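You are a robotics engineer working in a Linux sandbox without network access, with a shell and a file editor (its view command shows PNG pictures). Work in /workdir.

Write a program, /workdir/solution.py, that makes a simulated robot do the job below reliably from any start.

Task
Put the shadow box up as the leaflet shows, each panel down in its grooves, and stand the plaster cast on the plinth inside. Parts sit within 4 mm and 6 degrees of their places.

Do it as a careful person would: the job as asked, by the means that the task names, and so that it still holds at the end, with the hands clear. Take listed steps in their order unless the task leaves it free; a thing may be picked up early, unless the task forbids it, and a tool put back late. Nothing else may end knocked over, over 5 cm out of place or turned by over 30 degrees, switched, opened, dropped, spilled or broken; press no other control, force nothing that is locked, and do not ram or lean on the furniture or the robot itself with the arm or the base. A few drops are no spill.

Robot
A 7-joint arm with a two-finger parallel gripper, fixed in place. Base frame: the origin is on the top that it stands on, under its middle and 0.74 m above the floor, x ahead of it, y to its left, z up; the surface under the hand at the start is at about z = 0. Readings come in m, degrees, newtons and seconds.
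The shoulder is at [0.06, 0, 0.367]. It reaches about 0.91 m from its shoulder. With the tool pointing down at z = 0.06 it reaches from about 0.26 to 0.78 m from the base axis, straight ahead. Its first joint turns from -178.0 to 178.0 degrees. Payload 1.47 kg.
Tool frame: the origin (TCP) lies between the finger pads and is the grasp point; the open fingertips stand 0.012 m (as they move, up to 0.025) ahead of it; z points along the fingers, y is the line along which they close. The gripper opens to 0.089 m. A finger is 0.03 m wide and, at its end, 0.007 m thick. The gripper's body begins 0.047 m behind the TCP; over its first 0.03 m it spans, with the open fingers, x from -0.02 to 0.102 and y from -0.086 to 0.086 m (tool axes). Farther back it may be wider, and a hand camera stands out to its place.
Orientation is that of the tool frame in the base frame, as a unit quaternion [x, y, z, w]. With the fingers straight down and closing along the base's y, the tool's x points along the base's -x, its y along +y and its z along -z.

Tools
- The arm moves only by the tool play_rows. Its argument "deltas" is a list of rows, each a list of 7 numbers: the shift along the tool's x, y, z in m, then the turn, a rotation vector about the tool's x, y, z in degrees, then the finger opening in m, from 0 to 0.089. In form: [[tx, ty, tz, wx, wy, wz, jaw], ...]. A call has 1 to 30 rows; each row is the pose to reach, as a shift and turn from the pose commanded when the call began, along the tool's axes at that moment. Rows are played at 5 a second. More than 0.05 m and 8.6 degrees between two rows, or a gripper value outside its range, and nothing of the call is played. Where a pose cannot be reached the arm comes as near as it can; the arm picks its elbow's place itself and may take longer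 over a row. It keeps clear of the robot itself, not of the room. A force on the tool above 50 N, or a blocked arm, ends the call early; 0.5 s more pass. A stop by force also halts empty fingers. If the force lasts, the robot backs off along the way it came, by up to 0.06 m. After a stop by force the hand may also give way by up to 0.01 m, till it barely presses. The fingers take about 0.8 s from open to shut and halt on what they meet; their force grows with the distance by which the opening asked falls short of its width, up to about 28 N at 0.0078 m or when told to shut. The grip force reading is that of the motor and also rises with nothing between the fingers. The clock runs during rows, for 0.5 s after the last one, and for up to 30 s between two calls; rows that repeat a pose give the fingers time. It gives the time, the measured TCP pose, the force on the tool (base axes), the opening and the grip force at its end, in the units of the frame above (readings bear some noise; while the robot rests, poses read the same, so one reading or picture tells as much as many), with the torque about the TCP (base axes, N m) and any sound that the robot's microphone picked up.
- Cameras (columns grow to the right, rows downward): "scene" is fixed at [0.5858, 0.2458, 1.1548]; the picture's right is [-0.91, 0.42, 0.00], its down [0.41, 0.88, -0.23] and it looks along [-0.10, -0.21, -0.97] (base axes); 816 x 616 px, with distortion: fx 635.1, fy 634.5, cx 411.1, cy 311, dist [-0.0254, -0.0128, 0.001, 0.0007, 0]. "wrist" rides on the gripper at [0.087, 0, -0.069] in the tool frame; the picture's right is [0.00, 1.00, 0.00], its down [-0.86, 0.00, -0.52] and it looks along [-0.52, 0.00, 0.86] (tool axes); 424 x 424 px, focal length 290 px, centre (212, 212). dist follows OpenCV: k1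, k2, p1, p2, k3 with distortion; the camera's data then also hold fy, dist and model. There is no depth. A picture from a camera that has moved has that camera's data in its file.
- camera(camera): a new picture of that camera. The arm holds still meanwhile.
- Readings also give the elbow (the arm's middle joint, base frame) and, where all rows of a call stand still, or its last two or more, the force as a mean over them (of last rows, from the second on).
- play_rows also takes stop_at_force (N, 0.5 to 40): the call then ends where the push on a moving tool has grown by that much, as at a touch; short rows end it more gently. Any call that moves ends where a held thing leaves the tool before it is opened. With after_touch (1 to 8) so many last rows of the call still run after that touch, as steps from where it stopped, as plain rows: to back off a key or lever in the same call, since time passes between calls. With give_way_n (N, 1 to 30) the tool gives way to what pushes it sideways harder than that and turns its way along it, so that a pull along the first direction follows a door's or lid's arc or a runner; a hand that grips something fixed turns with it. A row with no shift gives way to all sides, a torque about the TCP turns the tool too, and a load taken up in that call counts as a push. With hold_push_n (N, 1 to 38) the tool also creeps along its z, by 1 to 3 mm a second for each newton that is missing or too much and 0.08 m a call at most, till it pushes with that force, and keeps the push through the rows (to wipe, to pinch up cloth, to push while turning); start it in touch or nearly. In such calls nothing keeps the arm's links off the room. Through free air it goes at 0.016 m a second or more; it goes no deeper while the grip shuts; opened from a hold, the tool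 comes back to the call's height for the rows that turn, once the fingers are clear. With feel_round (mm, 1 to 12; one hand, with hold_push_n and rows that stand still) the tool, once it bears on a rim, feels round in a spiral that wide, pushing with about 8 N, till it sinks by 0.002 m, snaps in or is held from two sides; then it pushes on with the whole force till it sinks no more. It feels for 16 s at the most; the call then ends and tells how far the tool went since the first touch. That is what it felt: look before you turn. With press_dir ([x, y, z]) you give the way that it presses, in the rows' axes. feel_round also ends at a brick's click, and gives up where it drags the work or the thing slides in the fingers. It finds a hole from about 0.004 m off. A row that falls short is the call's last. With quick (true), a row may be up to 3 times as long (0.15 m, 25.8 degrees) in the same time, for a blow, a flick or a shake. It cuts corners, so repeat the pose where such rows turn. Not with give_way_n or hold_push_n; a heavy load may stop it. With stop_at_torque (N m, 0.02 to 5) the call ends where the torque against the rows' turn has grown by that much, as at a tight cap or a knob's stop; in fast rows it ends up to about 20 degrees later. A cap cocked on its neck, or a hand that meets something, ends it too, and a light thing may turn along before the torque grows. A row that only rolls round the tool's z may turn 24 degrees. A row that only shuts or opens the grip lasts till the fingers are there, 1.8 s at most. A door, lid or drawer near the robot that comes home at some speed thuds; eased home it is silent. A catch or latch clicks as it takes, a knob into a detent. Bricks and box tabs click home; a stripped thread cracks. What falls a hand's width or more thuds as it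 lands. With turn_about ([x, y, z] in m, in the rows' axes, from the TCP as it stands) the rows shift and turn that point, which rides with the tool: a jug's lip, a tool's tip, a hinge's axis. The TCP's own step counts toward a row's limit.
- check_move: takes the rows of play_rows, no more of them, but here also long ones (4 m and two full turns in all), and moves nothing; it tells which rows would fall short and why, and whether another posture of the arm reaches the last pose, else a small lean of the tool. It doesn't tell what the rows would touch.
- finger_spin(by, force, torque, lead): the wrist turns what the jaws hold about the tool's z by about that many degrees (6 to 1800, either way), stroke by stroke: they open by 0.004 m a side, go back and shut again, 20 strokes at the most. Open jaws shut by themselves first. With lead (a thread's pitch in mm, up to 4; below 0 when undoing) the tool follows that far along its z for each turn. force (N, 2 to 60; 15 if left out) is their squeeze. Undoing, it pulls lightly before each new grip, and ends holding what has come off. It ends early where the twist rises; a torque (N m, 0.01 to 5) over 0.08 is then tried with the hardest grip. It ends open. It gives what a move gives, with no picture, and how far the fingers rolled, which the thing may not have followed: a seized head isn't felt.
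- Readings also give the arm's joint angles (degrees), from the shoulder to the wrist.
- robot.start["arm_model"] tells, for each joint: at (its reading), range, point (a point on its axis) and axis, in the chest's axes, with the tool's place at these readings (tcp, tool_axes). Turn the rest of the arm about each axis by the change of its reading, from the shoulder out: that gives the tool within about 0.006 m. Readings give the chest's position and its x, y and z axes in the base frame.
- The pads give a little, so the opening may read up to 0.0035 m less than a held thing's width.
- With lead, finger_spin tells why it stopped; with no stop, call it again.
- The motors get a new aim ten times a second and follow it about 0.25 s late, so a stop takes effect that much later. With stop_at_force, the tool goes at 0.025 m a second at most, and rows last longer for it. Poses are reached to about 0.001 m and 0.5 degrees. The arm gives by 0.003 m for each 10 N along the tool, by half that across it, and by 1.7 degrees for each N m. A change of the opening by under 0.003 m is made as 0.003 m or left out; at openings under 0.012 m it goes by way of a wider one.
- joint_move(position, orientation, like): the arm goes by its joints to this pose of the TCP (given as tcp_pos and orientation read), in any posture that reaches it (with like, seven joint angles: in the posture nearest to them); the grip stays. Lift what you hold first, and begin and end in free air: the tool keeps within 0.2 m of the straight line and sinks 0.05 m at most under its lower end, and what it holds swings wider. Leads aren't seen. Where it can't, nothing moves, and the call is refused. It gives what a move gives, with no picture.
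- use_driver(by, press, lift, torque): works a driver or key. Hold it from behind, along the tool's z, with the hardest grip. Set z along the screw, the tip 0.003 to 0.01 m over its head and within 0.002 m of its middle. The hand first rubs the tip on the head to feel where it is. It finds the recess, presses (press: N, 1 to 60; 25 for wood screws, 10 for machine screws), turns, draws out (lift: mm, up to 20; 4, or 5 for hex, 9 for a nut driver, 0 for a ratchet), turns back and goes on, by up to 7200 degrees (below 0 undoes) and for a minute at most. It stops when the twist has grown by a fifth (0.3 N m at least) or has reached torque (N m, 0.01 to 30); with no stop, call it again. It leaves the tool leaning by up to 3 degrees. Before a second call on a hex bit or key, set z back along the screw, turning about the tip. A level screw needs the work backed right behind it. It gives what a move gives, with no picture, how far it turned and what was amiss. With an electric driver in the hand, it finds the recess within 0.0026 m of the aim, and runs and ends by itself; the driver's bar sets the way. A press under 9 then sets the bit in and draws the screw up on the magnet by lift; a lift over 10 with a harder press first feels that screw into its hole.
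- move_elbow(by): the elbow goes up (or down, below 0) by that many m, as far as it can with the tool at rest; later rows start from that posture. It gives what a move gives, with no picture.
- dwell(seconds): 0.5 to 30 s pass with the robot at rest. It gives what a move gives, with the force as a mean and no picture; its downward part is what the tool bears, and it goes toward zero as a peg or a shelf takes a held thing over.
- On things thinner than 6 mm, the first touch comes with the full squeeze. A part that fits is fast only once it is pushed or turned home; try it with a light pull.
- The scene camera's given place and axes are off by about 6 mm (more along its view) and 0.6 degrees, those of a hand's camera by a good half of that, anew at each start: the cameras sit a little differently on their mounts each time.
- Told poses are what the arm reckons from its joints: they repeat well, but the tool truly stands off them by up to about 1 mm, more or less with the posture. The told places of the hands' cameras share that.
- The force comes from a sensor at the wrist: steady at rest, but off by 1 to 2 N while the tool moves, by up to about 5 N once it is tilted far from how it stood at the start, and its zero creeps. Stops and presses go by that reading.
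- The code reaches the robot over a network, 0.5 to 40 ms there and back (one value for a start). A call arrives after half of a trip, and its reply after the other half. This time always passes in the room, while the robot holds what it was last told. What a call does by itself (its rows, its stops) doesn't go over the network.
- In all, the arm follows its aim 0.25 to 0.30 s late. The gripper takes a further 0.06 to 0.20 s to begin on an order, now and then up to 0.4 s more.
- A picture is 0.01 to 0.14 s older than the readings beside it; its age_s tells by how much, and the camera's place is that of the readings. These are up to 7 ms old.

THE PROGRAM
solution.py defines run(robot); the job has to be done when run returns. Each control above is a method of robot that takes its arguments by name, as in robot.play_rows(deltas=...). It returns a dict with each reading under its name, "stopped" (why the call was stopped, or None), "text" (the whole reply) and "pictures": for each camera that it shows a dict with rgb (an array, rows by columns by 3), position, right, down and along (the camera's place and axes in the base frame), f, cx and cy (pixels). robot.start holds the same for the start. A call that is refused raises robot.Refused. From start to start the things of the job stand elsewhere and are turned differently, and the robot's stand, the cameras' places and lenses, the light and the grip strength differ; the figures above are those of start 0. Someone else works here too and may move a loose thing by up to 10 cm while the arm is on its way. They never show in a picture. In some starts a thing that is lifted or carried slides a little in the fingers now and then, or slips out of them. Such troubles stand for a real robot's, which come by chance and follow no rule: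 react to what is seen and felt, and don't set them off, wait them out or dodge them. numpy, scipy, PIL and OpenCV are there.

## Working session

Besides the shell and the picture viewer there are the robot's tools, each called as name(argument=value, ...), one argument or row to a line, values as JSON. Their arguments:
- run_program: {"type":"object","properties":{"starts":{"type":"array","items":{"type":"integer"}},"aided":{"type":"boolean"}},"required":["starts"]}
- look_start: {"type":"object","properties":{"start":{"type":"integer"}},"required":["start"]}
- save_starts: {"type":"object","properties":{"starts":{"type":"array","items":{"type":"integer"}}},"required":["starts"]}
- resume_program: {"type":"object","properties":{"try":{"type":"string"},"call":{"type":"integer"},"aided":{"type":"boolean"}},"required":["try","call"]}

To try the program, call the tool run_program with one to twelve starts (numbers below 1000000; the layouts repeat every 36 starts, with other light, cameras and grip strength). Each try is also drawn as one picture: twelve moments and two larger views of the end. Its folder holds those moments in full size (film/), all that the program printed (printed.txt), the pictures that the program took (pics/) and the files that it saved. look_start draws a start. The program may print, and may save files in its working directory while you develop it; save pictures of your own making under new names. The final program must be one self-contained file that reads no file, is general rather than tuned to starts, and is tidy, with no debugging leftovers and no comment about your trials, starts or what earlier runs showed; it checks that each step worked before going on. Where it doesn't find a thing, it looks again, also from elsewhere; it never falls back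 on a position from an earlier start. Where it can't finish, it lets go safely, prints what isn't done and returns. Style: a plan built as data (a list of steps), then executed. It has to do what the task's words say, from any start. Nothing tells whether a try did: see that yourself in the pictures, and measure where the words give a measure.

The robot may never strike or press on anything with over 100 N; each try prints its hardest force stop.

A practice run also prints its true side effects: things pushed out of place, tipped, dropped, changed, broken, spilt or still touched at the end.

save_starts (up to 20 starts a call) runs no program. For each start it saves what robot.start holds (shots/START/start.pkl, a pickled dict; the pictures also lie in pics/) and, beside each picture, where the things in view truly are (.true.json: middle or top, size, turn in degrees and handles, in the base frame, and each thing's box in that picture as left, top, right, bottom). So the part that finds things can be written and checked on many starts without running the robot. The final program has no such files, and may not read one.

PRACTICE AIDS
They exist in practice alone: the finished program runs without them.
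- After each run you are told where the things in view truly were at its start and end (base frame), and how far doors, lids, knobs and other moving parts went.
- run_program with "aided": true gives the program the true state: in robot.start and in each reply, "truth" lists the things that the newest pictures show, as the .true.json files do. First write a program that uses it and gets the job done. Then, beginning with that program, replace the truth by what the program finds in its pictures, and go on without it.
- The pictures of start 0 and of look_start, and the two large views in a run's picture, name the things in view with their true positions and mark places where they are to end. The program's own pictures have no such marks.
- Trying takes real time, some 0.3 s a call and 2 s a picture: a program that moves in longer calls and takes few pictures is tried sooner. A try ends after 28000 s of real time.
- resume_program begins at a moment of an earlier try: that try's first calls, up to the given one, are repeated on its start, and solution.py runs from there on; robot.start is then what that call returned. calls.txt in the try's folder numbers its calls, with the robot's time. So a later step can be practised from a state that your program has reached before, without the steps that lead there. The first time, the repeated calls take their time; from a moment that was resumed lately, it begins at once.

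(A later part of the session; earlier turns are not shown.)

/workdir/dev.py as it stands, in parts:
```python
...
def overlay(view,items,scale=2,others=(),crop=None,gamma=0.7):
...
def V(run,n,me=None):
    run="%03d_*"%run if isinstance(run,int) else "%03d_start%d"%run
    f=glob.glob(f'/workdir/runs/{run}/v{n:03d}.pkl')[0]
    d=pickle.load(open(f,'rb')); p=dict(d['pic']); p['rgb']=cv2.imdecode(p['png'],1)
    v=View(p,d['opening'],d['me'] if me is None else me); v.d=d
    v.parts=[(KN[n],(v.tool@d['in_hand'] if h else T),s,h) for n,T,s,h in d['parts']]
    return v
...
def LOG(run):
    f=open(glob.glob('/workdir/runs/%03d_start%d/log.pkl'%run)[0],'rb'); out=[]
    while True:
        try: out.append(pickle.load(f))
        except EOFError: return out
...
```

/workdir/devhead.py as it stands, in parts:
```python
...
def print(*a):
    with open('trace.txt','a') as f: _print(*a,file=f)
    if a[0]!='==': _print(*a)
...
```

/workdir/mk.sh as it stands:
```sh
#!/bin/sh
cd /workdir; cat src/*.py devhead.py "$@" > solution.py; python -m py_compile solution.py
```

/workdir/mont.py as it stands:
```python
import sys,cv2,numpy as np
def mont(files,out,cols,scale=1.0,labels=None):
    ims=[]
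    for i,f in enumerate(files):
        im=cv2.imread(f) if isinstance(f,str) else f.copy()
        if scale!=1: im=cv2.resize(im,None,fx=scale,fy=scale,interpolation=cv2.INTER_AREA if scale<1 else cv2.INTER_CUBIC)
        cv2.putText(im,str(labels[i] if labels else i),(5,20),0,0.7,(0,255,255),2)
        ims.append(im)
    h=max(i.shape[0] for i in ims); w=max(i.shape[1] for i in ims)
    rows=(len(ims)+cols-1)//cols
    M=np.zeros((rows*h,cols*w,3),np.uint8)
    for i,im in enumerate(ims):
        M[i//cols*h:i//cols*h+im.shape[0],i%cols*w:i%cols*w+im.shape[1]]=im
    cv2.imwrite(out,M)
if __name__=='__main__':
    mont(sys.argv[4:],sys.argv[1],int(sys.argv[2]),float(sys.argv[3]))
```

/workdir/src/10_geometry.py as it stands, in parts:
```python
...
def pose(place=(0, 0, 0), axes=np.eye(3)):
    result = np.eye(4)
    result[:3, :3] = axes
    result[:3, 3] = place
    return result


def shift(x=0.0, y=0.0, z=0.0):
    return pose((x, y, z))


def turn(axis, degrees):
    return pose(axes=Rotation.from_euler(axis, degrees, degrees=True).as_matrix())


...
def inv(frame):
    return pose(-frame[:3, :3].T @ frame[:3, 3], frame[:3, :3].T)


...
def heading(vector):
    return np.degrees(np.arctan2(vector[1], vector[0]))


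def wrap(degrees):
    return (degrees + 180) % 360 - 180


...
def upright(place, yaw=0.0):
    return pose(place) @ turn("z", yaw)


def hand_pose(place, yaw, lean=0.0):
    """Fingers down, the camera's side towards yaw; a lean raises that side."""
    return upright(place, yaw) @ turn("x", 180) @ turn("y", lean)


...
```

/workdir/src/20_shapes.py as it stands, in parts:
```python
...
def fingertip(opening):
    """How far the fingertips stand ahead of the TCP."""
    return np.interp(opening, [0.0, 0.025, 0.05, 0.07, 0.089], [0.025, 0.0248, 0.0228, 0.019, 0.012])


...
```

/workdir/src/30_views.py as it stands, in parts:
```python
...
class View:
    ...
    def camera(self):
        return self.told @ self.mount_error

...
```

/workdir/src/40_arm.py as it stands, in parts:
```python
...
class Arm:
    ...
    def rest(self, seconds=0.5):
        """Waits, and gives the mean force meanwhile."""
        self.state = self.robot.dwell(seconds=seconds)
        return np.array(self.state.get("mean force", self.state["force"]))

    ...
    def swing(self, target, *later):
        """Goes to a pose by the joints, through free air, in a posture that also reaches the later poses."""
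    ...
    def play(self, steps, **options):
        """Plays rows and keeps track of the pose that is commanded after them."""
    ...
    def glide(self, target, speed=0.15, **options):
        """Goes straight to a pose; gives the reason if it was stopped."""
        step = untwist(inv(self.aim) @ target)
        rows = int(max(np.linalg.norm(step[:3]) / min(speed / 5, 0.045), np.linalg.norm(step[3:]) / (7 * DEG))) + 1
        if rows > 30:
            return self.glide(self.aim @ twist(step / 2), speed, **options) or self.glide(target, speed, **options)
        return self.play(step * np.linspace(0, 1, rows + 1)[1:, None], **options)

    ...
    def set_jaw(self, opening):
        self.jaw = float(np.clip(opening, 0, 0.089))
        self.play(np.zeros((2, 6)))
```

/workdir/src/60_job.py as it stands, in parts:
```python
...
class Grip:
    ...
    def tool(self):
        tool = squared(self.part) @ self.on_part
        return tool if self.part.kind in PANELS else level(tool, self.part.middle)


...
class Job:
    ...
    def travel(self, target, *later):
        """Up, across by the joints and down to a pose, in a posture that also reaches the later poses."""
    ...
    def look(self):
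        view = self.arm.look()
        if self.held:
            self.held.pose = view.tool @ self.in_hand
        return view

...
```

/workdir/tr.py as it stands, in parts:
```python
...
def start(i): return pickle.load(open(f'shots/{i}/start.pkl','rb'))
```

run_program(
  starts=[76,77,81,53,60],
  aided=true,
)

```text
start 76: the program ran to its end; ended at 493 s after 331 calls; force stops 0; side effects: none; picture: runs/019_start76/film.png
truly, at the start (base frame, m): stage floor middle [0.339, -0.246, 0.014], turned 12.0 degrees; corner post middle [0.459, -0.667, 0.099], turned 82.0 degrees; corner post middle [0.33, -0.649, 0.099], turned 82.0 degrees; end post middle [0.395, -0.658, 0.099], turned 82.0 degrees; end post middle [0.266, -0.639, 0.099], turned 82.0 degrees; back panel middle [0.327, 0.139, 0.083], turned 178.0 degrees; side panel middle [0.324, 0.049, 0.083], turned 178.0 degrees; side panel middle [0.322, -0.041, 0.083], turned 178.0 degrees; tie rail middle [0.201, -0.657, 0.011], turned -82.0 degrees; tie rail middle [0.335, -0.578, 0.011], turned -180.0 degrees; roof shade middle [0.368, -0.458, 0.017], turned 172.0 degrees; turning plinth middle [0.485, 0.055, 0.017], turned -39.0 degrees; plaster cast middle [0.508, 0.161, 0.052], turned -72.0 degrees; parts board middle [0.364, 0.05, 0.014], turned 88.0 degrees; parts board middle [0.355, -0.547, 0.011], turned 82.0 degrees
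truly, at the end (base frame, m): stage floor middle [0.339, -0.246, 0.014], turned 12.0 degrees; corner post middle [0.432, -0.153, 0.096], turned -77.0 degrees; corner post middle [0.217, -0.199, 0.096], turned 11.0 degrees; end post middle [0.462, -0.294, 0.096], turned -168.0 degrees; end post middle [0.247, -0.34, 0.096], turned -168.0 degrees; side panel middle [0.231, -0.27, 0.093], turned 102.0 degrees; side panel middle [0.447, -0.224, 0.093], turned -78.0 degrees; tie rail middle [0.447, -0.224, 0.173], turned -78.0 degrees; tie rail middle [0.232, -0.269, 0.173], turned 102.0 degrees; roof shade middle [0.327, -0.192, 0.181], turned 12.0 degrees; turning plinth middle [0.342, -0.258, 0.029], turned -101.0 degrees; plaster cast middle [0.342, -0.258, 0.08], turned -60.0 degrees
stopped: a move was refused (it found no way there; nothing moved)

start 77: the program ran to its end; ended at 562 s after 370 calls; force stops 0; side effects: none; picture: runs/019_start77/film.png
truly, at the start (base frame, m): stage floor middle [0.383, -0.239, 0.014], turned -172.0 degrees; corner post middle [0.451, -0.616, 0.099], turned 94.0 degrees; corner post middle [0.321, -0.624, 0.099], turned 94.0 degrees; end post middle [0.386, -0.62, 0.099], turned 94.0 degrees; end post middle [0.256, -0.628, 0.099], turned 94.0 degrees; back panel middle [0.32, 0.151, 0.083], turned 179.0 degrees; side panel middle [0.318, 0.061, 0.083], turned 179.0 degrees; side panel middle [0.316, -0.029, 0.083], turned 179.0 degrees; tie rail middle [0.347, -0.56, 0.011], turned -176.0 degrees; tie rail middle [0.208, -0.641, 0.011], turned 98.0 degrees; roof shade middle [0.319, -0.429, 0.017], turned -176.0 degrees; turning plinth middle [0.523, -0.026, 0.015], turned -78.0 degrees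; plaster cast middle [0.44, 0.066, 0.052], turned 124.0 degrees; parts board middle [0.325, -0.519, 0.011], turned 94.0 degrees; leaflet middle [-0.007, -0.5, 0.133], turned 85.0 degrees
truly, at the end (base frame, m): stage floor middle [0.383, -0.239, 0.014], turned -172.0 degrees; corner post middle [0.285, -0.327, 0.096], turned 98.0 degrees; corner post middle [0.502, -0.294, 0.096], turned -171.0 degrees; end post middle [0.264, -0.184, 0.096], turned 9.0 degrees; end post middle [0.481, -0.152, 0.096], turned 8.0 degrees; back panel middle [0.394, -0.311, 0.093], turned 9.0 degrees; side panel middle [0.275, -0.256, 0.093], turned 98.0 degrees; tie rail middle [0.492, -0.224, 0.173], turned -81.0 degrees; tie rail middle [0.275, -0.256, 0.173], turned -82.0 degrees; roof shade middle [0.392, -0.295, 0.181], turned -171.0 degrees; turning plinth middle [0.382, -0.227, 0.029], turned -144.0 degrees; plaster cast middle [0.382, -0.228, 0.08], turned -32.0 degrees
plinth: the plinth slipped out of the fingers
back panel: the back panel isn't where it was
left tie rail: the tie rail slipped out of the fingers
right tie rail: the tie rail slipped out of the fingers

start 81: the program ran to its end; ended at 669 s after 441 calls; force stops 0; side effects: none; picture: runs/019_start81/film.png
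truly, at the start (base frame, m): stage floor middle [0.379, -0.108, 0.014], turned 18.0 degrees; corner post middle [0.448, -0.532, 0.099], turned 85.0 degrees; corner post middle [0.319, -0.52, 0.099], turned 85.0 degrees; end post middle [0.384, -0.526, 0.099], turned 85.0 degrees; end post middle [0.254, -0.514, 0.099], turned 85.0 degrees; back panel middle [0.315, 0.258, 0.083], turned 180.0 degrees; side panel middle [0.315, 0.168, 0.083], turned 180.0 degrees; side panel middle [0.315, 0.078, 0.083], turned 180.0 degrees; tie rail middle [0.32, -0.466, 0.011], turned -3.0 degrees; tie rail middle [0.36, -0.405, 0.011], turned 175.0 degrees; roof shade middle [0.347, -0.328, 0.017], turned 175.0 degrees; turning plinth middle [0.504, 0.166, 0.017], turned 67.0 degrees; plaster cast middle [0.489, 0.287, 0.052], turned -148.0 degrees; parts board middle [0.355, 0.17, 0.014], turned 90.0 degrees
truly, at the end (base frame, m): stage floor middle [0.376, -0.113, 0.014], turned 20.0 degrees; corner post middle [0.451, 0.001, 0.098], turned -70.0 degrees; corner post middle [0.245, -0.075, 0.099], turned 20.0 degrees; end post middle [0.334, -0.333, 0.032], turned -151.0 degrees; end post middle [0.506, -0.151, 0.097], turned -160.0 degrees; back panel middle [0.349, -0.037, 0.092], turned -160.0 degrees; side panel middle [0.326, -0.145, 0.061], turned 7.0 degrees; side panel middle [0.481, -0.077, 0.104], turned -72.0 degrees; tie rail middle [0.32, -0.466, 0.011], turned -3.0 degrees; tie rail middle [0.264, -0.148, 0.031], turned -113.0 degrees; roof shade middle [0.348, -0.328, 0.017], turned 175.0 degrees; turning plinth middle [0.38, -0.124, 0.029], turned 103.0 degrees; plaster cast middle [0.388, -0.124, 0.081], turned -127.0 degrees
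red panel: the red panel doesn't go into its place
red panel: the red panel doesn't go into its place
left tie rail: a move was refused (it found no way there; nothing moved)
left tie rail: a move was refused (it found no way there; nothing moved)
left tie rail: a move was refused (it found no way there; nothing moved)
left tie rail: a move was refused (it found no way there; nothing moved)
left tie rail: a move was refused (it found no way there; nothing moved)
left tie rail: a move was refused (it found no way there; nothing moved)
left tie rail: a move was refused (it found no way there; nothing moved)
stopped: the left tie rail couldn't be fitted
not done: left tie rail
not done: right tie rail
not done: roof shade

start 53: the program ran to its end; ended at 417 s after 256 calls; force stops 0; side effects: none; picture: runs/019_start53/film.png
truly, at the start (base frame, m): stage floor middle [0.416, 0.06, 0.014], turned 40.0 degrees; corner post middle [0.79, -0.121, 0.099], turned 135.0 degrees; corner post middle [0.698, -0.213, 0.099], turned 135.0 degrees; end post middle [0.744, -0.167, 0.099], turned 135.0 degrees; end post middle [0.652, -0.259, 0.099], turned 135.0 degrees; back panel middle [0.138, 0.348, 0.083], turned -140.0 degrees; side panel middle [0.196, 0.279, 0.083], turned -140.0 degrees; side panel middle [0.254, 0.21, 0.083], turned -140.0 degrees; tie rail middle [0.731, -0.123, 0.011], turned 44.0 degrees; tie rail middle [0.572, -0.296, 0.011], turned -31.0 degrees; roof shade middle [0.568, -0.069, 0.017], turned -135.0 degrees; turning plinth middle [0.347, 0.364, 0.017], turned 48.0 degrees; plaster cast middle [0.139, 0.514, 0.023], turned 32.0 degrees; parts board middle [0.225, 0.306, 0.014], turned 130.0 degrees
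truly, at the end (base frame, m): stage floor middle [0.416, 0.06, 0.014], turned 40.0 degrees; corner post middle [0.454, 0.185, 0.096], turned -51.0 degrees; corner post middle [0.285, 0.045, 0.096], turned 39.0 degrees; end post middle [0.546, 0.074, 0.096], turned -140.0 degrees; end post middle [0.377, -0.066, 0.096], turned -140.0 degrees; back panel middle [0.37, 0.115, 0.093], turned -140.0 degrees; side panel middle [0.331, -0.011, 0.093], turned 130.0 degrees; side panel middle [0.5, 0.129, 0.093], turned -50.0 degrees; tie rail middle [0.731, -0.123, 0.011], turned 44.0 degrees; tie rail middle [0.331, -0.01, 0.173], turned -51.0 degrees; roof shade middle [0.568, -0.069, 0.017], turned -135.0 degrees; turning plinth middle [0.423, 0.05, 0.029], turned 28.0 degrees; plaster cast middle [0.424, 0.05, 0.08], turned 56.0 degrees; parts board middle [0.632, -0.133, 0.011], turned 135.0 degrees; leaflet middle [0.383, -0.348, 0.133], turned 132.0 degrees
right tie rail: there is no way to take the tie rail
right tie rail: there is no way to take the tie rail
right tie rail: there is no way to take the tie rail
right tie rail: there is no way to take the tie rail
right tie rail: there is no way to take the tie rail
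right tie rail: there is no way to take the tie rail
right tie rail: there is no way to take the tie rail
right tie rail: there is no way to take the tie rail
stopped: the right tie rail couldn't be fitted
not done: right tie rail
not done: roof shade

start 60: the program ran to its end; ended at 336 s after 207 calls; force stops 0; side effects: none; picture: runs/019_start60/film.png
truly, at the start (base frame, m): stage floor middle [0.279, -0.132, 0.014], turned 158.0 degrees; corner post middle [0.422, -0.566, 0.099], turned 93.0 degrees; corner post middle [0.292, -0.573, 0.099], turned 93.0 degrees; end post middle [0.357, -0.569, 0.099], turned 93.0 degrees; end post middle [0.227, -0.576, 0.099], turned 93.0 degrees; back panel middle [0.284, 0.248, 0.083], turned -177.0 degrees; side panel middle [0.289, 0.158, 0.083], turned -177.0 degrees; side panel middle [0.294, 0.068, 0.083], turned -177.0 degrees; tie rail middle [0.335, -0.519, 0.011], turned 0.0 degrees; tie rail middle [0.362, -0.438, 0.011], turned -1.0 degrees; roof shade middle [0.292, -0.378, 0.017], turned -177.0 degrees; turning plinth middle [0.427, 0.077, 0.017], turned 11.0 degrees; plaster cast middle [0.303, 0.122, 0.052], turned 6.0 degrees; parts board middle [0.297, -0.468, 0.011], turned 93.0 degrees; leaflet middle [-0.065, -0.415, 0.133], turned 90.0 degrees
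truly, at the end (base frame, m): stage floor middle [0.279, -0.132, 0.014], turned 158.0 degrees; corner post middle [0.355, -0.24, 0.096], turned 158.0 degrees; corner post middle [0.15, -0.157, 0.096], turned 68.0 degrees; end post middle [0.408, -0.106, 0.096], turned -22.0 degrees; end post middle [0.204, -0.024, 0.096], turned -22.0 degrees; back panel middle [0.258, 0.086, 0.08], turned -176.0 degrees; side panel middle [0.286, 0.175, 0.082], turned -176.0 degrees; side panel middle [0.293, 0.078, 0.082], turned -176.0 degrees; tie rail middle [0.335, -0.519, 0.011], turned 0.0 degrees; tie rail middle [0.362, -0.438, 0.011], turned -1.0 degrees; roof shade middle [0.292, -0.378, 0.017], turned -177.0 degrees; turning plinth middle [0.284, -0.12, 0.029], turned -25.0 degrees; plaster cast middle [0.285, -0.12, 0.08], turned -105.0 degrees; parts board middle [0.326, 0.174, 0.014], turned 94.0 degrees
back panel: the back panel slipped out of the fingers
back panel: the fingers missed the back panel
back panel: a move was refused (it found no way there; nothing moved)
back panel: a move was refused (it found no way there; nothing moved)
back panel: a move was refused (it found no way there; nothing moved)
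back panel: a move was refused (it found no way there; nothing moved)
back panel: a move was refused (it found no way there; nothing moved)
stopped: the back panel couldn't be fitted
not done: back panel
not done: red panel
not done: white panel
not done: left tie rail
not done: right tie rail
not done: roof shade
```

```bash
cd /workdir && awk '/== red panel/{f=1} f' runs/019_start81/trace.txt | grep -v review | cut -c1-150 | head -48
```

```text
== red panel
  t301 v42 choose: 1.4254 [ 10. 0. -20. 180. 0. 0.] 0.0280
  t305 v43 pick: share 0.64 sup 122 [-0.33 -0.9 0.02 0.1 -0.06 0.05]
  t307 v44 still: share 0.68 sup 145 [-0.42 0.12 -0. -0.13 -0.14 0.18]
  t307 v44 pick: share 0.64 sup 279 [-0.31 0.12 0.01 -0.16 -0.05 0.18]
  t312 v44 grip: 0.0042 [-0.5, 0.5, 0.4]
  t318 v45 TRUTH: side panel [ 4.91  0.75 30.83] 2
  t318 v45 held: share 0.44 sup 105 [ 0.75 -0.54 0.25 -0.1 1.78 0.63]
  t318 v45 slid: share 0.54 sup 148 [-18.89 -0.79 -1.68 -0.24 15.05 0.38] 21 4
  t318 v45 built: share 0.69 sup 584 [ 0.1 -0.02 0.08 -0.02 -0.03 -0.14]
  t322 v45 down: [  0.68  -0.9  170.28] [-0.3, 0.2, 0.7] True
  t324 v46 TRUTH: side panel [ 9.51  0.67 31.62] 14
  t324 v46 held: share 0.49 sup 137 [-0.31 -0.23 1.46 0.16 -0.26 0.22]
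  t324 v46 slid: share 0.53 sup 141 [ 3.5 2.03 4.97 1.11 -2.65 -0.78] 19 12
  t324 v46 built: share 0.70 sup 615 [-0.15 0.09 0.11 0.01 -0.03 -0.2 ]
  t329 v46 down: [  0.22   0.07 167.06] [0.0, -0.1, -0.2] True
  t331 v47 TRUTH: side panel [ 7.87 -0.38 27.5 ] 12
  t331 v47 held: share 0.52 sup 153 [ 0.79 -0.14 -0.04 0.25 -0.73 0.24]
  t331 v47 slid: share 0.51 sup 154 [ 0.77 -0.15 -0.07 0.25 -0.75 0.24] 17 18
  t331 v47 built: share 0.70 sup 601 [ 0.1 -0.02 0.12 0.01 -0.03 -0.2 ]
  t335 v47 down: [  0.72  -0.3  167.68] [-0.4, 0.2, -0.1] True
  t338 v48 TRUTH: side panel [ 7.38  0.02 28.06] 12
  t338 v48 held: share 0.52 sup 149 [ 2.27 -0.05 1.63 0.01 -0.83 -0.05]
  t338 v48 slid: share 0.52 sup 150 [-4.1 0.07 -3.16 0.04 1.7 0.02] 18 18
  t338 v48 built: share 0.70 sup 607 [ 0.23 0.22 0.12 0.01 -0.03 -0.19]
  t342 v48 down: [  0.43  -0.56 165.59] [0.0, -0.2, -0.5] True
  t345 v49 TRUTH: side panel [ 4.41 -0.6  25.54] 12
  t345 v49 held: share 0.51 sup 149 [ 0.8 -0.06 1.54 -0. -0.93 -0.04]
  t345 v49 slid: share 0.50 sup 144 [-9.69 0.06 -2.35 0.02 3.22 0.07] 14 16
  t345 v49 built: share 0.73 sup 595 [ 0.15 -0.08 0.04 0. -0.02 -0.14]
  t349 v49 down: [  0.57  -0.15 163.95] [0.0, 0.1, -0.3] True
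  t351 v50 TRUTH: side panel [ 3.86 -0.73 23.73] 12
  t351 v50 held: share 0.51 sup 146 [ 0.77 0. 1.02 0.01 -0.65 0.02]
  t351 v50 slid: share 0.49 sup 135 [-8.19 0.17 -4. -0.03 1.64 0.07] 12 16
  t351 v50 built: share 0.70 sup 598 [-0.06 0.26 0.09 0. -0.04 -0.16]
  t355 v50 down: [  1.2   -0.52 162.15] [-0.3, 0.4, -0.2] True
  t358 v51 TRUTH: side panel [ 2.4  -0.03 22.88] 12
  t358 v51 held: share 0.53 sup 148 [-0.82 -0.03 0.04 -0.04 -0.3 0.01]
  t358 v51 slid: share 0.49 sup 135 [-12.53 -0.04 2.24 -0.09 2.9 0.08] 13 19
  t358 v51 built: share 0.70 sup 594 [ 0.03 0.18 0.07 0. -0.03 -0.17]
  t362 v51 down: [  0.15   0.05 162.08] [-0.3, 0.0, -0.6] True
  t364 v52 TRUTH: side panel [ 3.53 -0.41 22.7 ] 12
  t364 v52 held: share 0.54 sup 144 [ 1.87 -0.02 1.12 0. -0.94 0.02]
  t364 v52 slid: share 0.51 sup 137 [-4.14 0.13 -5.98 -0.02 0.93 0.07] 15 20
  t364 v52 built: share 0.71 sup 591 [ 0.08 0.18 0.08 0. -0.03 -0.16]
  t368 v52 down: [  0.33   0.04 161.01] [0.1, 0.2, 0.0] True
  t371 v53 TRUTH: side panel [ 1.43 -0.67 21.29] 12
  t371 v53 held: share 0.54 sup 145 [ 1.07 -0. 0.58 0. -0.98 -0.01]
```

```bash
cd /workdir && export OMP_NUM_THREADS=1 OPENBLAS_NUM_THREADS=1 && awk '/LOST/{f=1} f' runs/019_start60/trace.txt | grep -v "sup 0" | cut -c1-170 | head -32; tail -5 runs/019_start76/trace.txt | cut -c1-150; python - <<'E'
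from dev import *
for r in (76,60,81):
  L=LOG((19,r))
  for n,k,x in L[-2:]: print(r,n,np.round(x['tcp_pos'],3),x['orientation'],x['joint angles'])
E
```

```text
  t290 v40 LOST: time_s: 290.5; tcp_pos: [0.3221, 0.0219, 0.3205]; orientation: [0.996, -0.087, -0.001, -0.01]; force: [-0.1, -0.1, 0.0]; wrist_torque: [-0.01, -0.02, 0.0
back panel: the back panel slipped out of the fingers
== back panel
  t296 v43 review: red panel share 0.83 sup 144 [-1.34 0.3 0.55 -0.34 -0.02 0.08]
  t296 v43 review: white panel share 0.81 sup 202 [ 0.13 -3.84 1. 0.94 -0.19 -0.46]
  t296 v43 review: roof shade share 0.89 sup 49 [-0.39 0.28 0.24 -0.01 0.05 -0.14]
  t296 v43 review: tie rail share 0.97 sup 80 [ 0.03 -0.88 0.31 0.02 -0.02 -0.12]
  t296 v43 review: tie rail share 0.97 sup 7 [ 0.07 -0.93 0.17 0. -0.05 -0.29]
  t296 v43 review: plinth share 0.68 sup 30 [-0.89 0.38 0.26 -0.08 0.01 -0. ]
  t296 v43 review: cast share 0.66 sup 58 [-0.41 -0.51 0.13 0.03 -0.19 0. ]
  t296 v43 find: back panel 0.4375 [226.35 58.51 157.39 14.84 0.73 3.48]
  t296 v43    fit: share 0.71 sup 118 [226.05 61.18 149.92 14.47 0.52 3.9 ]
== back panel
  t296 v43 choose: 5.3160 [ 48. 0. -20. 180. 0. 0.] 0.0280
  t304 v44 pick: share 0.45 sup 73 [-1.17 -0.78 -1.06 0.26 -1.28 -1.11]
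  t305 v45 still: share 0.49 sup 44 [ 2.2 1.97 -0.63 0.15 0.16 0.82]
  t305 v45 pick: share 0.43 sup 156 [ 1.62 1.99 1.56 -0.3 -0.12 1.37]
  t315 v45 grip: 0.0115 [-2.4, -0.4, 4.2]
back panel: the fingers missed the back panel
== back panel
  t318 v45 choose: 7.1019 [ 79. 0. -20. 180. 0. 0.] 0.0280
  t322 v46 pick: share 0.54 sup 158 [-3.28 6.86 -1.73 -0.38 -0.45 0.16]
  t322 v46 choose: 9.9548 [-26.33 0. -20. 0. 180. 0. ] 0.0280
back panel: a move was refused (it found no way there; nothing moved)
== back panel
  t333 v46 choose: 9.9548 [-26.33 0. -20. 0. 180. 0. ] 0.0280
back panel: a move was refused (it found no way there; nothing moved)
== back panel
  t333 v46 choose: 9.9548 [-26.33 0. -20. 0. 180. 0. ] 0.0280
back panel: a move was refused (it found no way there; nothing moved)
== back panel
  t333 v46 choose: 9.9548 [-26.33 0. -20. 0. 180. 0. ] 0.0280
  t482 v69 down: [ 0.26  0.09 15.66] [0.0, 0.0, -0.3] False
  t484 v69 down: [-0.24  0.22  1.76] [-0.2, -0.1, -0.2] False
  t485 v69 down: [ 0.68 -0.26 -0.49] [-0.1, -0.2, 0.1] True
  t489 v70 check: share 0.86 sup 224 [ 0.01 -0.22 -0.34 -0.1 0.15 -0.18]
stopped: a move was refused (it found no way there; nothing moved)
76 joint_move [ 0.38 -0.05  0.42] [0.951, -0.068, 0.302, 0.022] [-10.2, -61.7, 0.2, 160.3, 1.6, 46.2, -2.7]
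76 joint_move [ 0.34 -0.18  0.42] [0.926, -0.23, 0.291, 0.072] [-34.8, -59.2, -0.2, 159.1, 5.5, 45.5, -9.7]
60 joint_move [0.34 0.11 0.41] [-0.036, 0.992, 0.123, 0.012] [51.3, -46.1, -28.6, 138.9, -8.6, 75.7, -153.4]
60 joint_move [0.34 0.11 0.41] [-0.035, 0.992, 0.122, 0.011] [-20.9, -9.7, 25.4, 113.6, -161.1, -74.0, -4.8]
81 joint_move [ 0.38 -0.05  0.42] [0.951, -0.061, 0.301, 0.019] [-9.1, -62.0, 0.0, 160.3, 1.5, 46.6, -2.5]
81 joint_move [ 0.34 -0.17  0.42] [0.927, -0.223, 0.292, 0.071] [-33.9, -59.6, -0.3, 159.4, 5.2, 45.6, -9.6]
```

```bash
cd /workdir && ls runs/019_start60/film; python mont.py tmp/o.png 2 0.9 runs/019_start60/film/*end*
```

```text
00_0s.png
01_18s.png
02_68s.png
03_88s.png
04_106s.png
05_127s.png
06_150s.png
07_178s.png
08_210s.png
09_256s.png
10_302s.png
11_336s.png[ WARN:0@0.010] global loadsave.cpp:275 findDecoder imread_('runs/019_start60/film/*end*'): can't open/read file: check file path/integrity
Traceback (most recent call last):
  File "/workdir/mont.py", line 16, in <module>
    mont(sys.argv[4:],sys.argv[1],int(sys.argv[2]),float(sys.argv[3]))
    ~~~~^^^^^^^^^^^^^^^^^^^^^^^^^^^^^^^^^^^^^^^^^^^^^^^^^^^^^^^^^^^^^^
  File "/workdir/mont.py", line 6, in mont
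    if scale!=1: im=cv2.resize(im,None,fx=scale,fy=scale,interpolation=cv2.INTER_AREA if scale<1 else cv2.INTER_CUBIC)
                    ~~~~~~~~~~^^^^^^^^^^^^^^^^^^^^^^^^^^^^^^^^^^^^^^^^^^^^^^^^^^^^^^^^^^^^^^^^^^^^^^^^^^^^^^^^^^^^^^^^
cv2.error: OpenCV(4.12.0) /io/opencv/modules/imgproc/src/resize.cpp:4208: error: (-215:Assertion failed) !ssize.empty() in function 'resize'
```

```bash
cd /workdir && export OMP_NUM_THREADS=1 OPENBLAS_NUM_THREADS=1 && cat > tmp/a.py <<'E'
import sys; sys.path.insert(0,'/workdir')
from dev import *
ims=[overlay(V((19,60),n),[],scale=1,gamma=0.6) for n in (41,42,43,44)]
ims+=[cv2.resize(cv2.imread('runs/019_start60/film/10_302s.png'),(424,320)),cv2.resize(cv2.imread('runs/019_start81/film/11_669s.png'),(424,320))]
mont(ims,'tmp/o.png',3)
E
python tmp/a.py; grep -n "==\|LOST\|refus" runs/019_start81/trace.txt | tail -22 | head -8 | cut -c1-150; awk '/t4[5-9][0-9]|t5/' runs/019_start81/trace.txt | grep "down\|check\|TRUTH" | cut -c1-100 | sed -n '1,200p' | tail -22
```

```text
120:== back panel
134:== red panel
191:== red panel
257:== red panel
273:== white panel
288:== white panel
303:== white panel
318:== left tie rail
  t477 v64 down: [  2.81  -3.95 141.23] [-0.4, 0.1, -0.3] False
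  t480 v64 down: [ 3.61 -4.55 92.53] [0.2, -0.9, 0.5] True
  t489 v65 TRUTH: side panel [-16.31  -0.82  -1.42] 53
  t493 v65 down: [  3.42  -3.84 155.51] [-0.6, -0.2, -0.3] False
  t495 v65 down: [  3.36  -4.61 142.55] [-0.5, 0.7, 1.8] False
  t497 v65 down: [  4.86  -2.89 127.52] [-1.0, 1.3, 1.8] True
  t500 v66 TRUTH: side panel [-19.98  -1.26  11.11] 48
  t504 v66 down: [  3.34  -3.38 155.69] [-0.4, -0.3, -0.6] False
  t506 v66 down: [  3.76  -3.88 142.88] [-0.7, 0.8, 1.9] False
  t512 v66 down: [ 4.87 -6.43 15.12] [-0.6, 0.4, 0.4] True
  t516 v67 check: share 0.60 sup 92 [ 0.09 -1.33 -0.06 -0.03 0.04 -1.09]
  t534 v70 TRUTH: side panel [-0.78 -1.17 -0.13] 0
  t539 v70 down: [  0.84  -0.4  155.29] [-0.7, 0.1, -0.3] False
  t541 v70 down: [  1.14  -1.   141.79] [-0.5, 0.1, -0.1] False
  t548 v70 down: [ 0.39 -0.21  0.56] [-0.9, -0.1, 0.7] True
  t551 v71 check: share 0.50 sup 93 [-0. -0.01 -0.44 -0. 0.07 0.03]
  t565 v74 TRUTH: side panel [-0.74 -0.88  0.18] 0
  t571 v74 down: [  0.86  -0.41 155.29] [-0.6, -0.1, -0.1] False
  t573 v74 down: [  0.76  -0.41 141.49] [-0.7, 0.3, -0.5] False
  t580 v74 down: [-0.07  0.03  0.84] [-0.8, 0.0, 0.7] True
  t583 v75 check: share 0.44 sup 94 [-0. 0.58 -0.44 0.01 0.05 -0.27]
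  t597 v78 TRUTH: side panel [-1.48 -0.86 -0.43] 0
```

View /workdir/tmp/o.png

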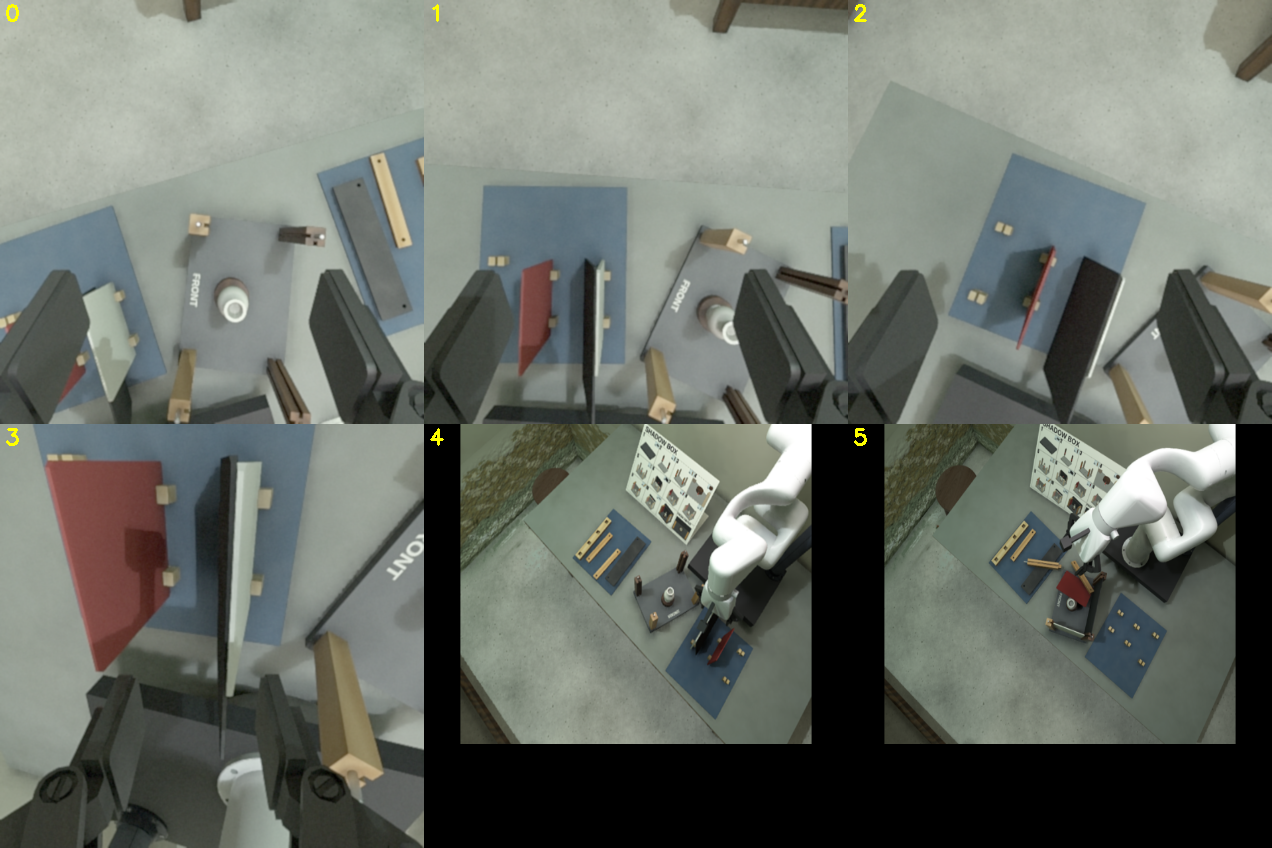

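```bash
cd /workdir && cat > exp5.py <<'E'

def tr(arm,name):
    T=arm.robot.camera(camera='scene')['truth']
    return [t for t in T if t['name']==name]
def rep(arm,tag):
    t=min(tr(arm,'side panel'),key=lambda t:np.linalg.norm(np.array(t['centre'])-arm.tool[:3,3]))
    print(tag,np.round(arm.tool[:3,3],4),arm.state['force'],arm.opening,{k:t[k] for k in t if k not in('name','box')}); return t
def run(robot):
    job=Job(robot); arm=job.arm
    t=min([t for t in robot.start['truth'] if t['name']=='side panel'],key=lambda t:t['centre'][1]); c=np.array(t['centre']); yaw=t['yaw']
    yaw=heading(c)+wrap(2*(yaw-heading(c)))/2
    g=hand_pose((c[0],c[1],0.127),yaw); arm.jaw=0.03
    job.travel(shift(z=0.1)@g); arm.glide(g); arm.set_jaw(0); arm.glide(shift(z=0.2)@g)
    A=np.array([-0.03,0.52,0])
    job.arm.swing(hand_pose(A+[0,0,0.33],90)); arm.glide(hand_pose(A+[0,0,0.125],90))
    P=pose(A)
    for a in range(10,61,10): arm.glide(P@turn('y',-a)@inv(P)@hand_pose(A+[0,0,0.122],90))
    arm.set_jaw(0.03); arm.glide(arm.aim@shift(z=-0.08)); arm.glide(shift(z=0.1)@arm.aim)
    arm.swing(hand_pose(A+[0.1,0,0.2],90)); t=rep(arm,'flat')
    # friction on the table
    arm.set_jaw(0); B=A+[0.04,-0.02,0]; arm.glide(hand_pose(B+[0,0,0.035],90)); f0=arm.rest(); arm.glide(hand_pose(B+[0,0,0.0],90),0.01,stop_at_force=4)
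    print('table z',arm.tool[2,3],arm.rest()-f0)
    for i in range(3):
        arm.play(np.array([[0.004*k,0,0,0,0,0] for k in range(1,4)]),hold_push_n=8); print('drag',arm.state['force']-f0,arm.tool[:3,3])
    arm.glide(shift(z=0.15)@arm.aim); t=rep(arm,'flat')
E
./mk.sh exp5.py
```

```text
(no output)
```

run_program(
  starts=[0],
  aided=true,
)

```text
start 0: the program ran to its end; ended at 38 s after 28 calls; force stops 0; side effects: none; picture: runs/020_start0/film.png
truly, at the start (base frame, m): stage floor middle [0.412, 0.066, 0.014], turned 59.0 degrees; corner post middle [0.797, -0.126, 0.099], turned 136.0 degrees; corner post middle [0.707, -0.219, 0.099], turned 136.0 degrees; end post middle [0.752, -0.173, 0.099], turned 136.0 degrees; end post middle [0.661, -0.265, 0.099], turned 136.0 degrees; back panel middle [0.104, 0.353, 0.083], turned -137.0 degrees; side panel middle [0.166, 0.287, 0.083], turned -137.0 degrees; side panel middle [0.227, 0.221, 0.083], turned -137.0 degrees; tie rail middle [0.7, -0.138, 0.011], turned 46.0 degrees; tie rail middle [0.643, -0.115, 0.011], turned -134.0 degrees; roof shade middle [0.575, -0.076, 0.017], turned -134.0 degrees; turning plinth middle [0.35, 0.37, 0.017], turned 143.0 degrees; plaster cast middle [0.222, 0.497, 0.052], turned 5.0 degrees; leaflet middle [0.289, -0.328, 0.133], turned 134.0 degrees; parts board middle [0.639, -0.139, 0.011], turned 136.0 degrees
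truly, at the end (base frame, m): stage floor middle [0.412, 0.066, 0.014], turned 59.0 degrees; corner post middle [0.797, -0.126, 0.099], turned 136.0 degrees; corner post middle [0.707, -0.219, 0.099], turned 136.0 degrees; end post middle [0.752, -0.173, 0.099], turned 136.0 degrees; end post middle [0.661, -0.265, 0.099], turned 136.0 degrees; back panel middle [0.105, 0.352, 0.083], turned -137.0 degrees; side panel middle [0.166, 0.286, 0.083], turned -137.0 degrees; side panel middle [-0.138, 0.516, 0.002], turned -95.0 degrees; tie rail middle [0.7, -0.138, 0.011], turned 46.0 degrees; tie rail middle [0.643, -0.115, 0.011], turned -134.0 degrees; roof shade middle [0.575, -0.076, 0.017], turned -134.0 degrees; turning plinth middle [0.35, 0.369, 0.017], turned 143.0 degrees; plaster cast middle [0.222, 0.497, 0.052], turned 5.0 degrees; parts board middle [0.194, 0.315, 0.014], turned 133.0 degrees
flat [0.07 0.52 0.2 ] [0.2, 0.1, -0.2] 0.0299 {'centre': [0.166, 0.286, 0.083], 'size': [0.13, 0.004, 0.149], 'yaw': -137.0, 'tilt': 2, 'foot_top_z': [0.008, 0.157]}
table z 0.024 [0.02 0.16 0.27]
drag [ 0.65 -6.16 10.14] [0.01 0.51 0.02]
drag [-0.15 -5.16  8.64] [0.01 0.52 0.02]
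drag [ 0.05 -3.96  6.34] [0.01 0.54 0.02]
flat [0.01 0.54 0.17] [0.2, -0.5, -0.4] 0.0 {'centre': [-0.138, 0.516, 0.002], 'size': [0.13, 0.004, 0.149], 'yaw': -95.0, 'tilt': 90, 'foot_top_z': [0.0, 0.004]}
```

```bash
cd /workdir && python - <<'E'
s=open('exp5.py').read(); s=s[:s.index('def run')]
s+='''def run(robot):
    job=Job(robot); arm=job.arm; arm.jaw=0
    def panel():
        t=rep(arm,'  now'); return upright(np.array(t['centre'])*[1,1,0],t['yaw'])
    P=panel()
    for push in (3,8):
        arm.jaw=0.0
        arm.swing(hand_pose(P[:3,3]+[0,0,0.06],90)); f0=arm.rest(); arm.glide(hand_pose(P[:3,3]+[0,0,0.0],90),0.02,stop_at_force=3)
        for i in range(2):
            arm.play(np.array([[0,0.004*k,0,0,0,0] for k in range(1,6)]),hold_push_n=push); print('drag',arm.state['force']-f0,arm.tool[:3,3]*1000)
        arm.glide(shift(z=0.1)@arm.aim); arm.swing(hand_pose((0.1,0.5,0.2),90)); P=panel()
    for depth in (0.02,0.035):
        corner=P@shift(-0.065,0.0745); c=corner@turn('z',-45)@shift(depth-0.015)
        arm.jaw=0.089; yaw=heading(c[:3,0])+180
        z=fingertip(2*depth)+0.0012
        arm.swing(hand_pose(c[:3,3]+[0,0,0.06],yaw)); arm.jaw=2*depth+0.012; arm.glide(hand_pose(c[:3,3]+[0,0,z],yaw),0.03)
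        arm.set_jaw(0); print('pinch',arm.opening,arm.state['force'],arm.state['gripper_force'])
        arm.glide(shift(z=0.04)@arm.aim,0.04); print('lift',arm.opening,arm.state['force']); arm.look(); 
        arm.set_jaw(0.089);arm.glide(shift(z=0.1)@arm.aim); arm.swing(hand_pose((0.1,0.5,0.2),90)); P=panel()
'''
open('exp6.py','w').write(s)
E
./mk.sh exp6.py; tail -1 runs/020_start0/calls.txt
```

```text
28 38.4 s camera
```

resume_program(
  try="020_start0",
  call=28,
  aided=true,
)

```text
start 0: the program ran to its end; ended at 86 s after 35 calls; force stops 3, the hardest at 70 N; side effects: none; picture: runs/021_start0/film.png
truly, at the start (base frame, m): stage floor middle [0.412, 0.066, 0.014], turned 59.0 degrees; corner post middle [0.797, -0.126, 0.099], turned 136.0 degrees; corner post middle [0.707, -0.219, 0.099], turned 136.0 degrees; end post middle [0.752, -0.173, 0.099], turned 136.0 degrees; end post middle [0.661, -0.265, 0.099], turned 136.0 degrees; back panel middle [0.104, 0.353, 0.083], turned -137.0 degrees; side panel middle [0.166, 0.287, 0.083], turned -137.0 degrees; side panel middle [0.227, 0.221, 0.083], turned -137.0 degrees; tie rail middle [0.7, -0.138, 0.011], turned 46.0 degrees; tie rail middle [0.643, -0.115, 0.011], turned -134.0 degrees; roof shade middle [0.575, -0.076, 0.017], turned -134.0 degrees; turning plinth middle [0.35, 0.37, 0.017], turned 143.0 degrees; plaster cast middle [0.222, 0.497, 0.052], turned 5.0 degrees; leaflet middle [0.289, -0.328, 0.133], turned 134.0 degrees; parts board middle [0.639, -0.139, 0.011], turned 136.0 degrees
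truly, at the end (base frame, m): stage floor middle [0.427, -0.028, 0.014], turned 48.0 degrees; corner post middle [0.797, -0.126, 0.099], turned 136.0 degrees; corner post middle [0.707, -0.219, 0.099], turned 136.0 degrees; end post middle [0.752, -0.173, 0.099], turned 136.0 degrees; end post middle [0.661, -0.265, 0.099], turned 136.0 degrees; back panel middle [0.182, 0.254, 0.082], turned -159.0 degrees; side panel middle [0.214, 0.17, 0.082], turned -159.0 degrees; side panel middle [-0.128, 0.496, 0.002], turned -97.0 degrees; tie rail middle [0.7, -0.138, 0.011], turned 46.0 degrees; tie rail middle [0.643, -0.115, 0.011], turned -134.0 degrees; roof shade middle [0.575, -0.076, 0.017], turned -134.0 degrees; turning plinth middle [0.434, 0.229, 0.011], turned -143.0 degrees; plaster cast middle [0.252, 0.498, 0.023], turned 32.0 degrees; parts board middle [0.249, 0.187, 0.014], turned 111.0 degrees
  now [0.01 0.54 0.17] [0.3, 0.0, -0.3] 0.0 {'centre': [-0.138, 0.516, 0.002], 'size': [0.13, 0.004, 0.149], 'yaw': -95.0, 'tilt': 90, 'foot_top_z': [0.0, 0.004]}
drag [0.3  0.31 2.23] [-116.3  516.6   28. ]
drag [-1.3  -0.59  3.23] [-97.7 516.2  28.1]
  now [0.1 0.5 0.2] [-0.2, 0.2, 0.2] 0.0 {'centre': [0.166, 0.286, 0.083], 'size': [0.13, 0.004, 0.149], 'yaw': -137.0, 'tilt': 2, 'foot_top_z': [0.008, 0.157]}
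drag [-1.39  1.53 -0.1 ] [167.6 420.7 120.8]
drag [-1.09  0.23 -2.9 ] [188.2 419.6 113.1]
  now [0.1 0.5 0.2] [0.1, 0.2, 0.1] 0.0 {'centre': [0.184, 0.273, 0.082], 'size': [0.13, 0.004, 0.149], 'yaw': -140.0, 'tilt': 4, 'foot_top_z': [0.008, 0.157]}
pinch 0.0 [2.0, 1.6, 2.8] 20.1
lift 0.0 [0.2, 0.2, -0.2]
  now [0.1 0.5 0.2] [0.2, 0.0, -0.1] 0.0889 {'centre': [-0.102, 0.516, 0.002], 'size': [0.13, 0.004, 0.149], 'yaw': -94.0, 'tilt': 90, 'foot_top_z': [0.0, 0.004]}
pinch 0.0 [1.9, -1.4, 8.1] 22.4
lift 0.0 [0.6, -0.3, 0.0]
  now [0.1 0.5 0.2] [0.6, 0.5, 0.6] 0.0889 {'centre': [-0.128, 0.496, 0.002], 'size': [0.13, 0.004, 0.149], 'yaw': -97.0, 'tilt': 90, 'foot_top_z': [0.0, 0.004]}
```

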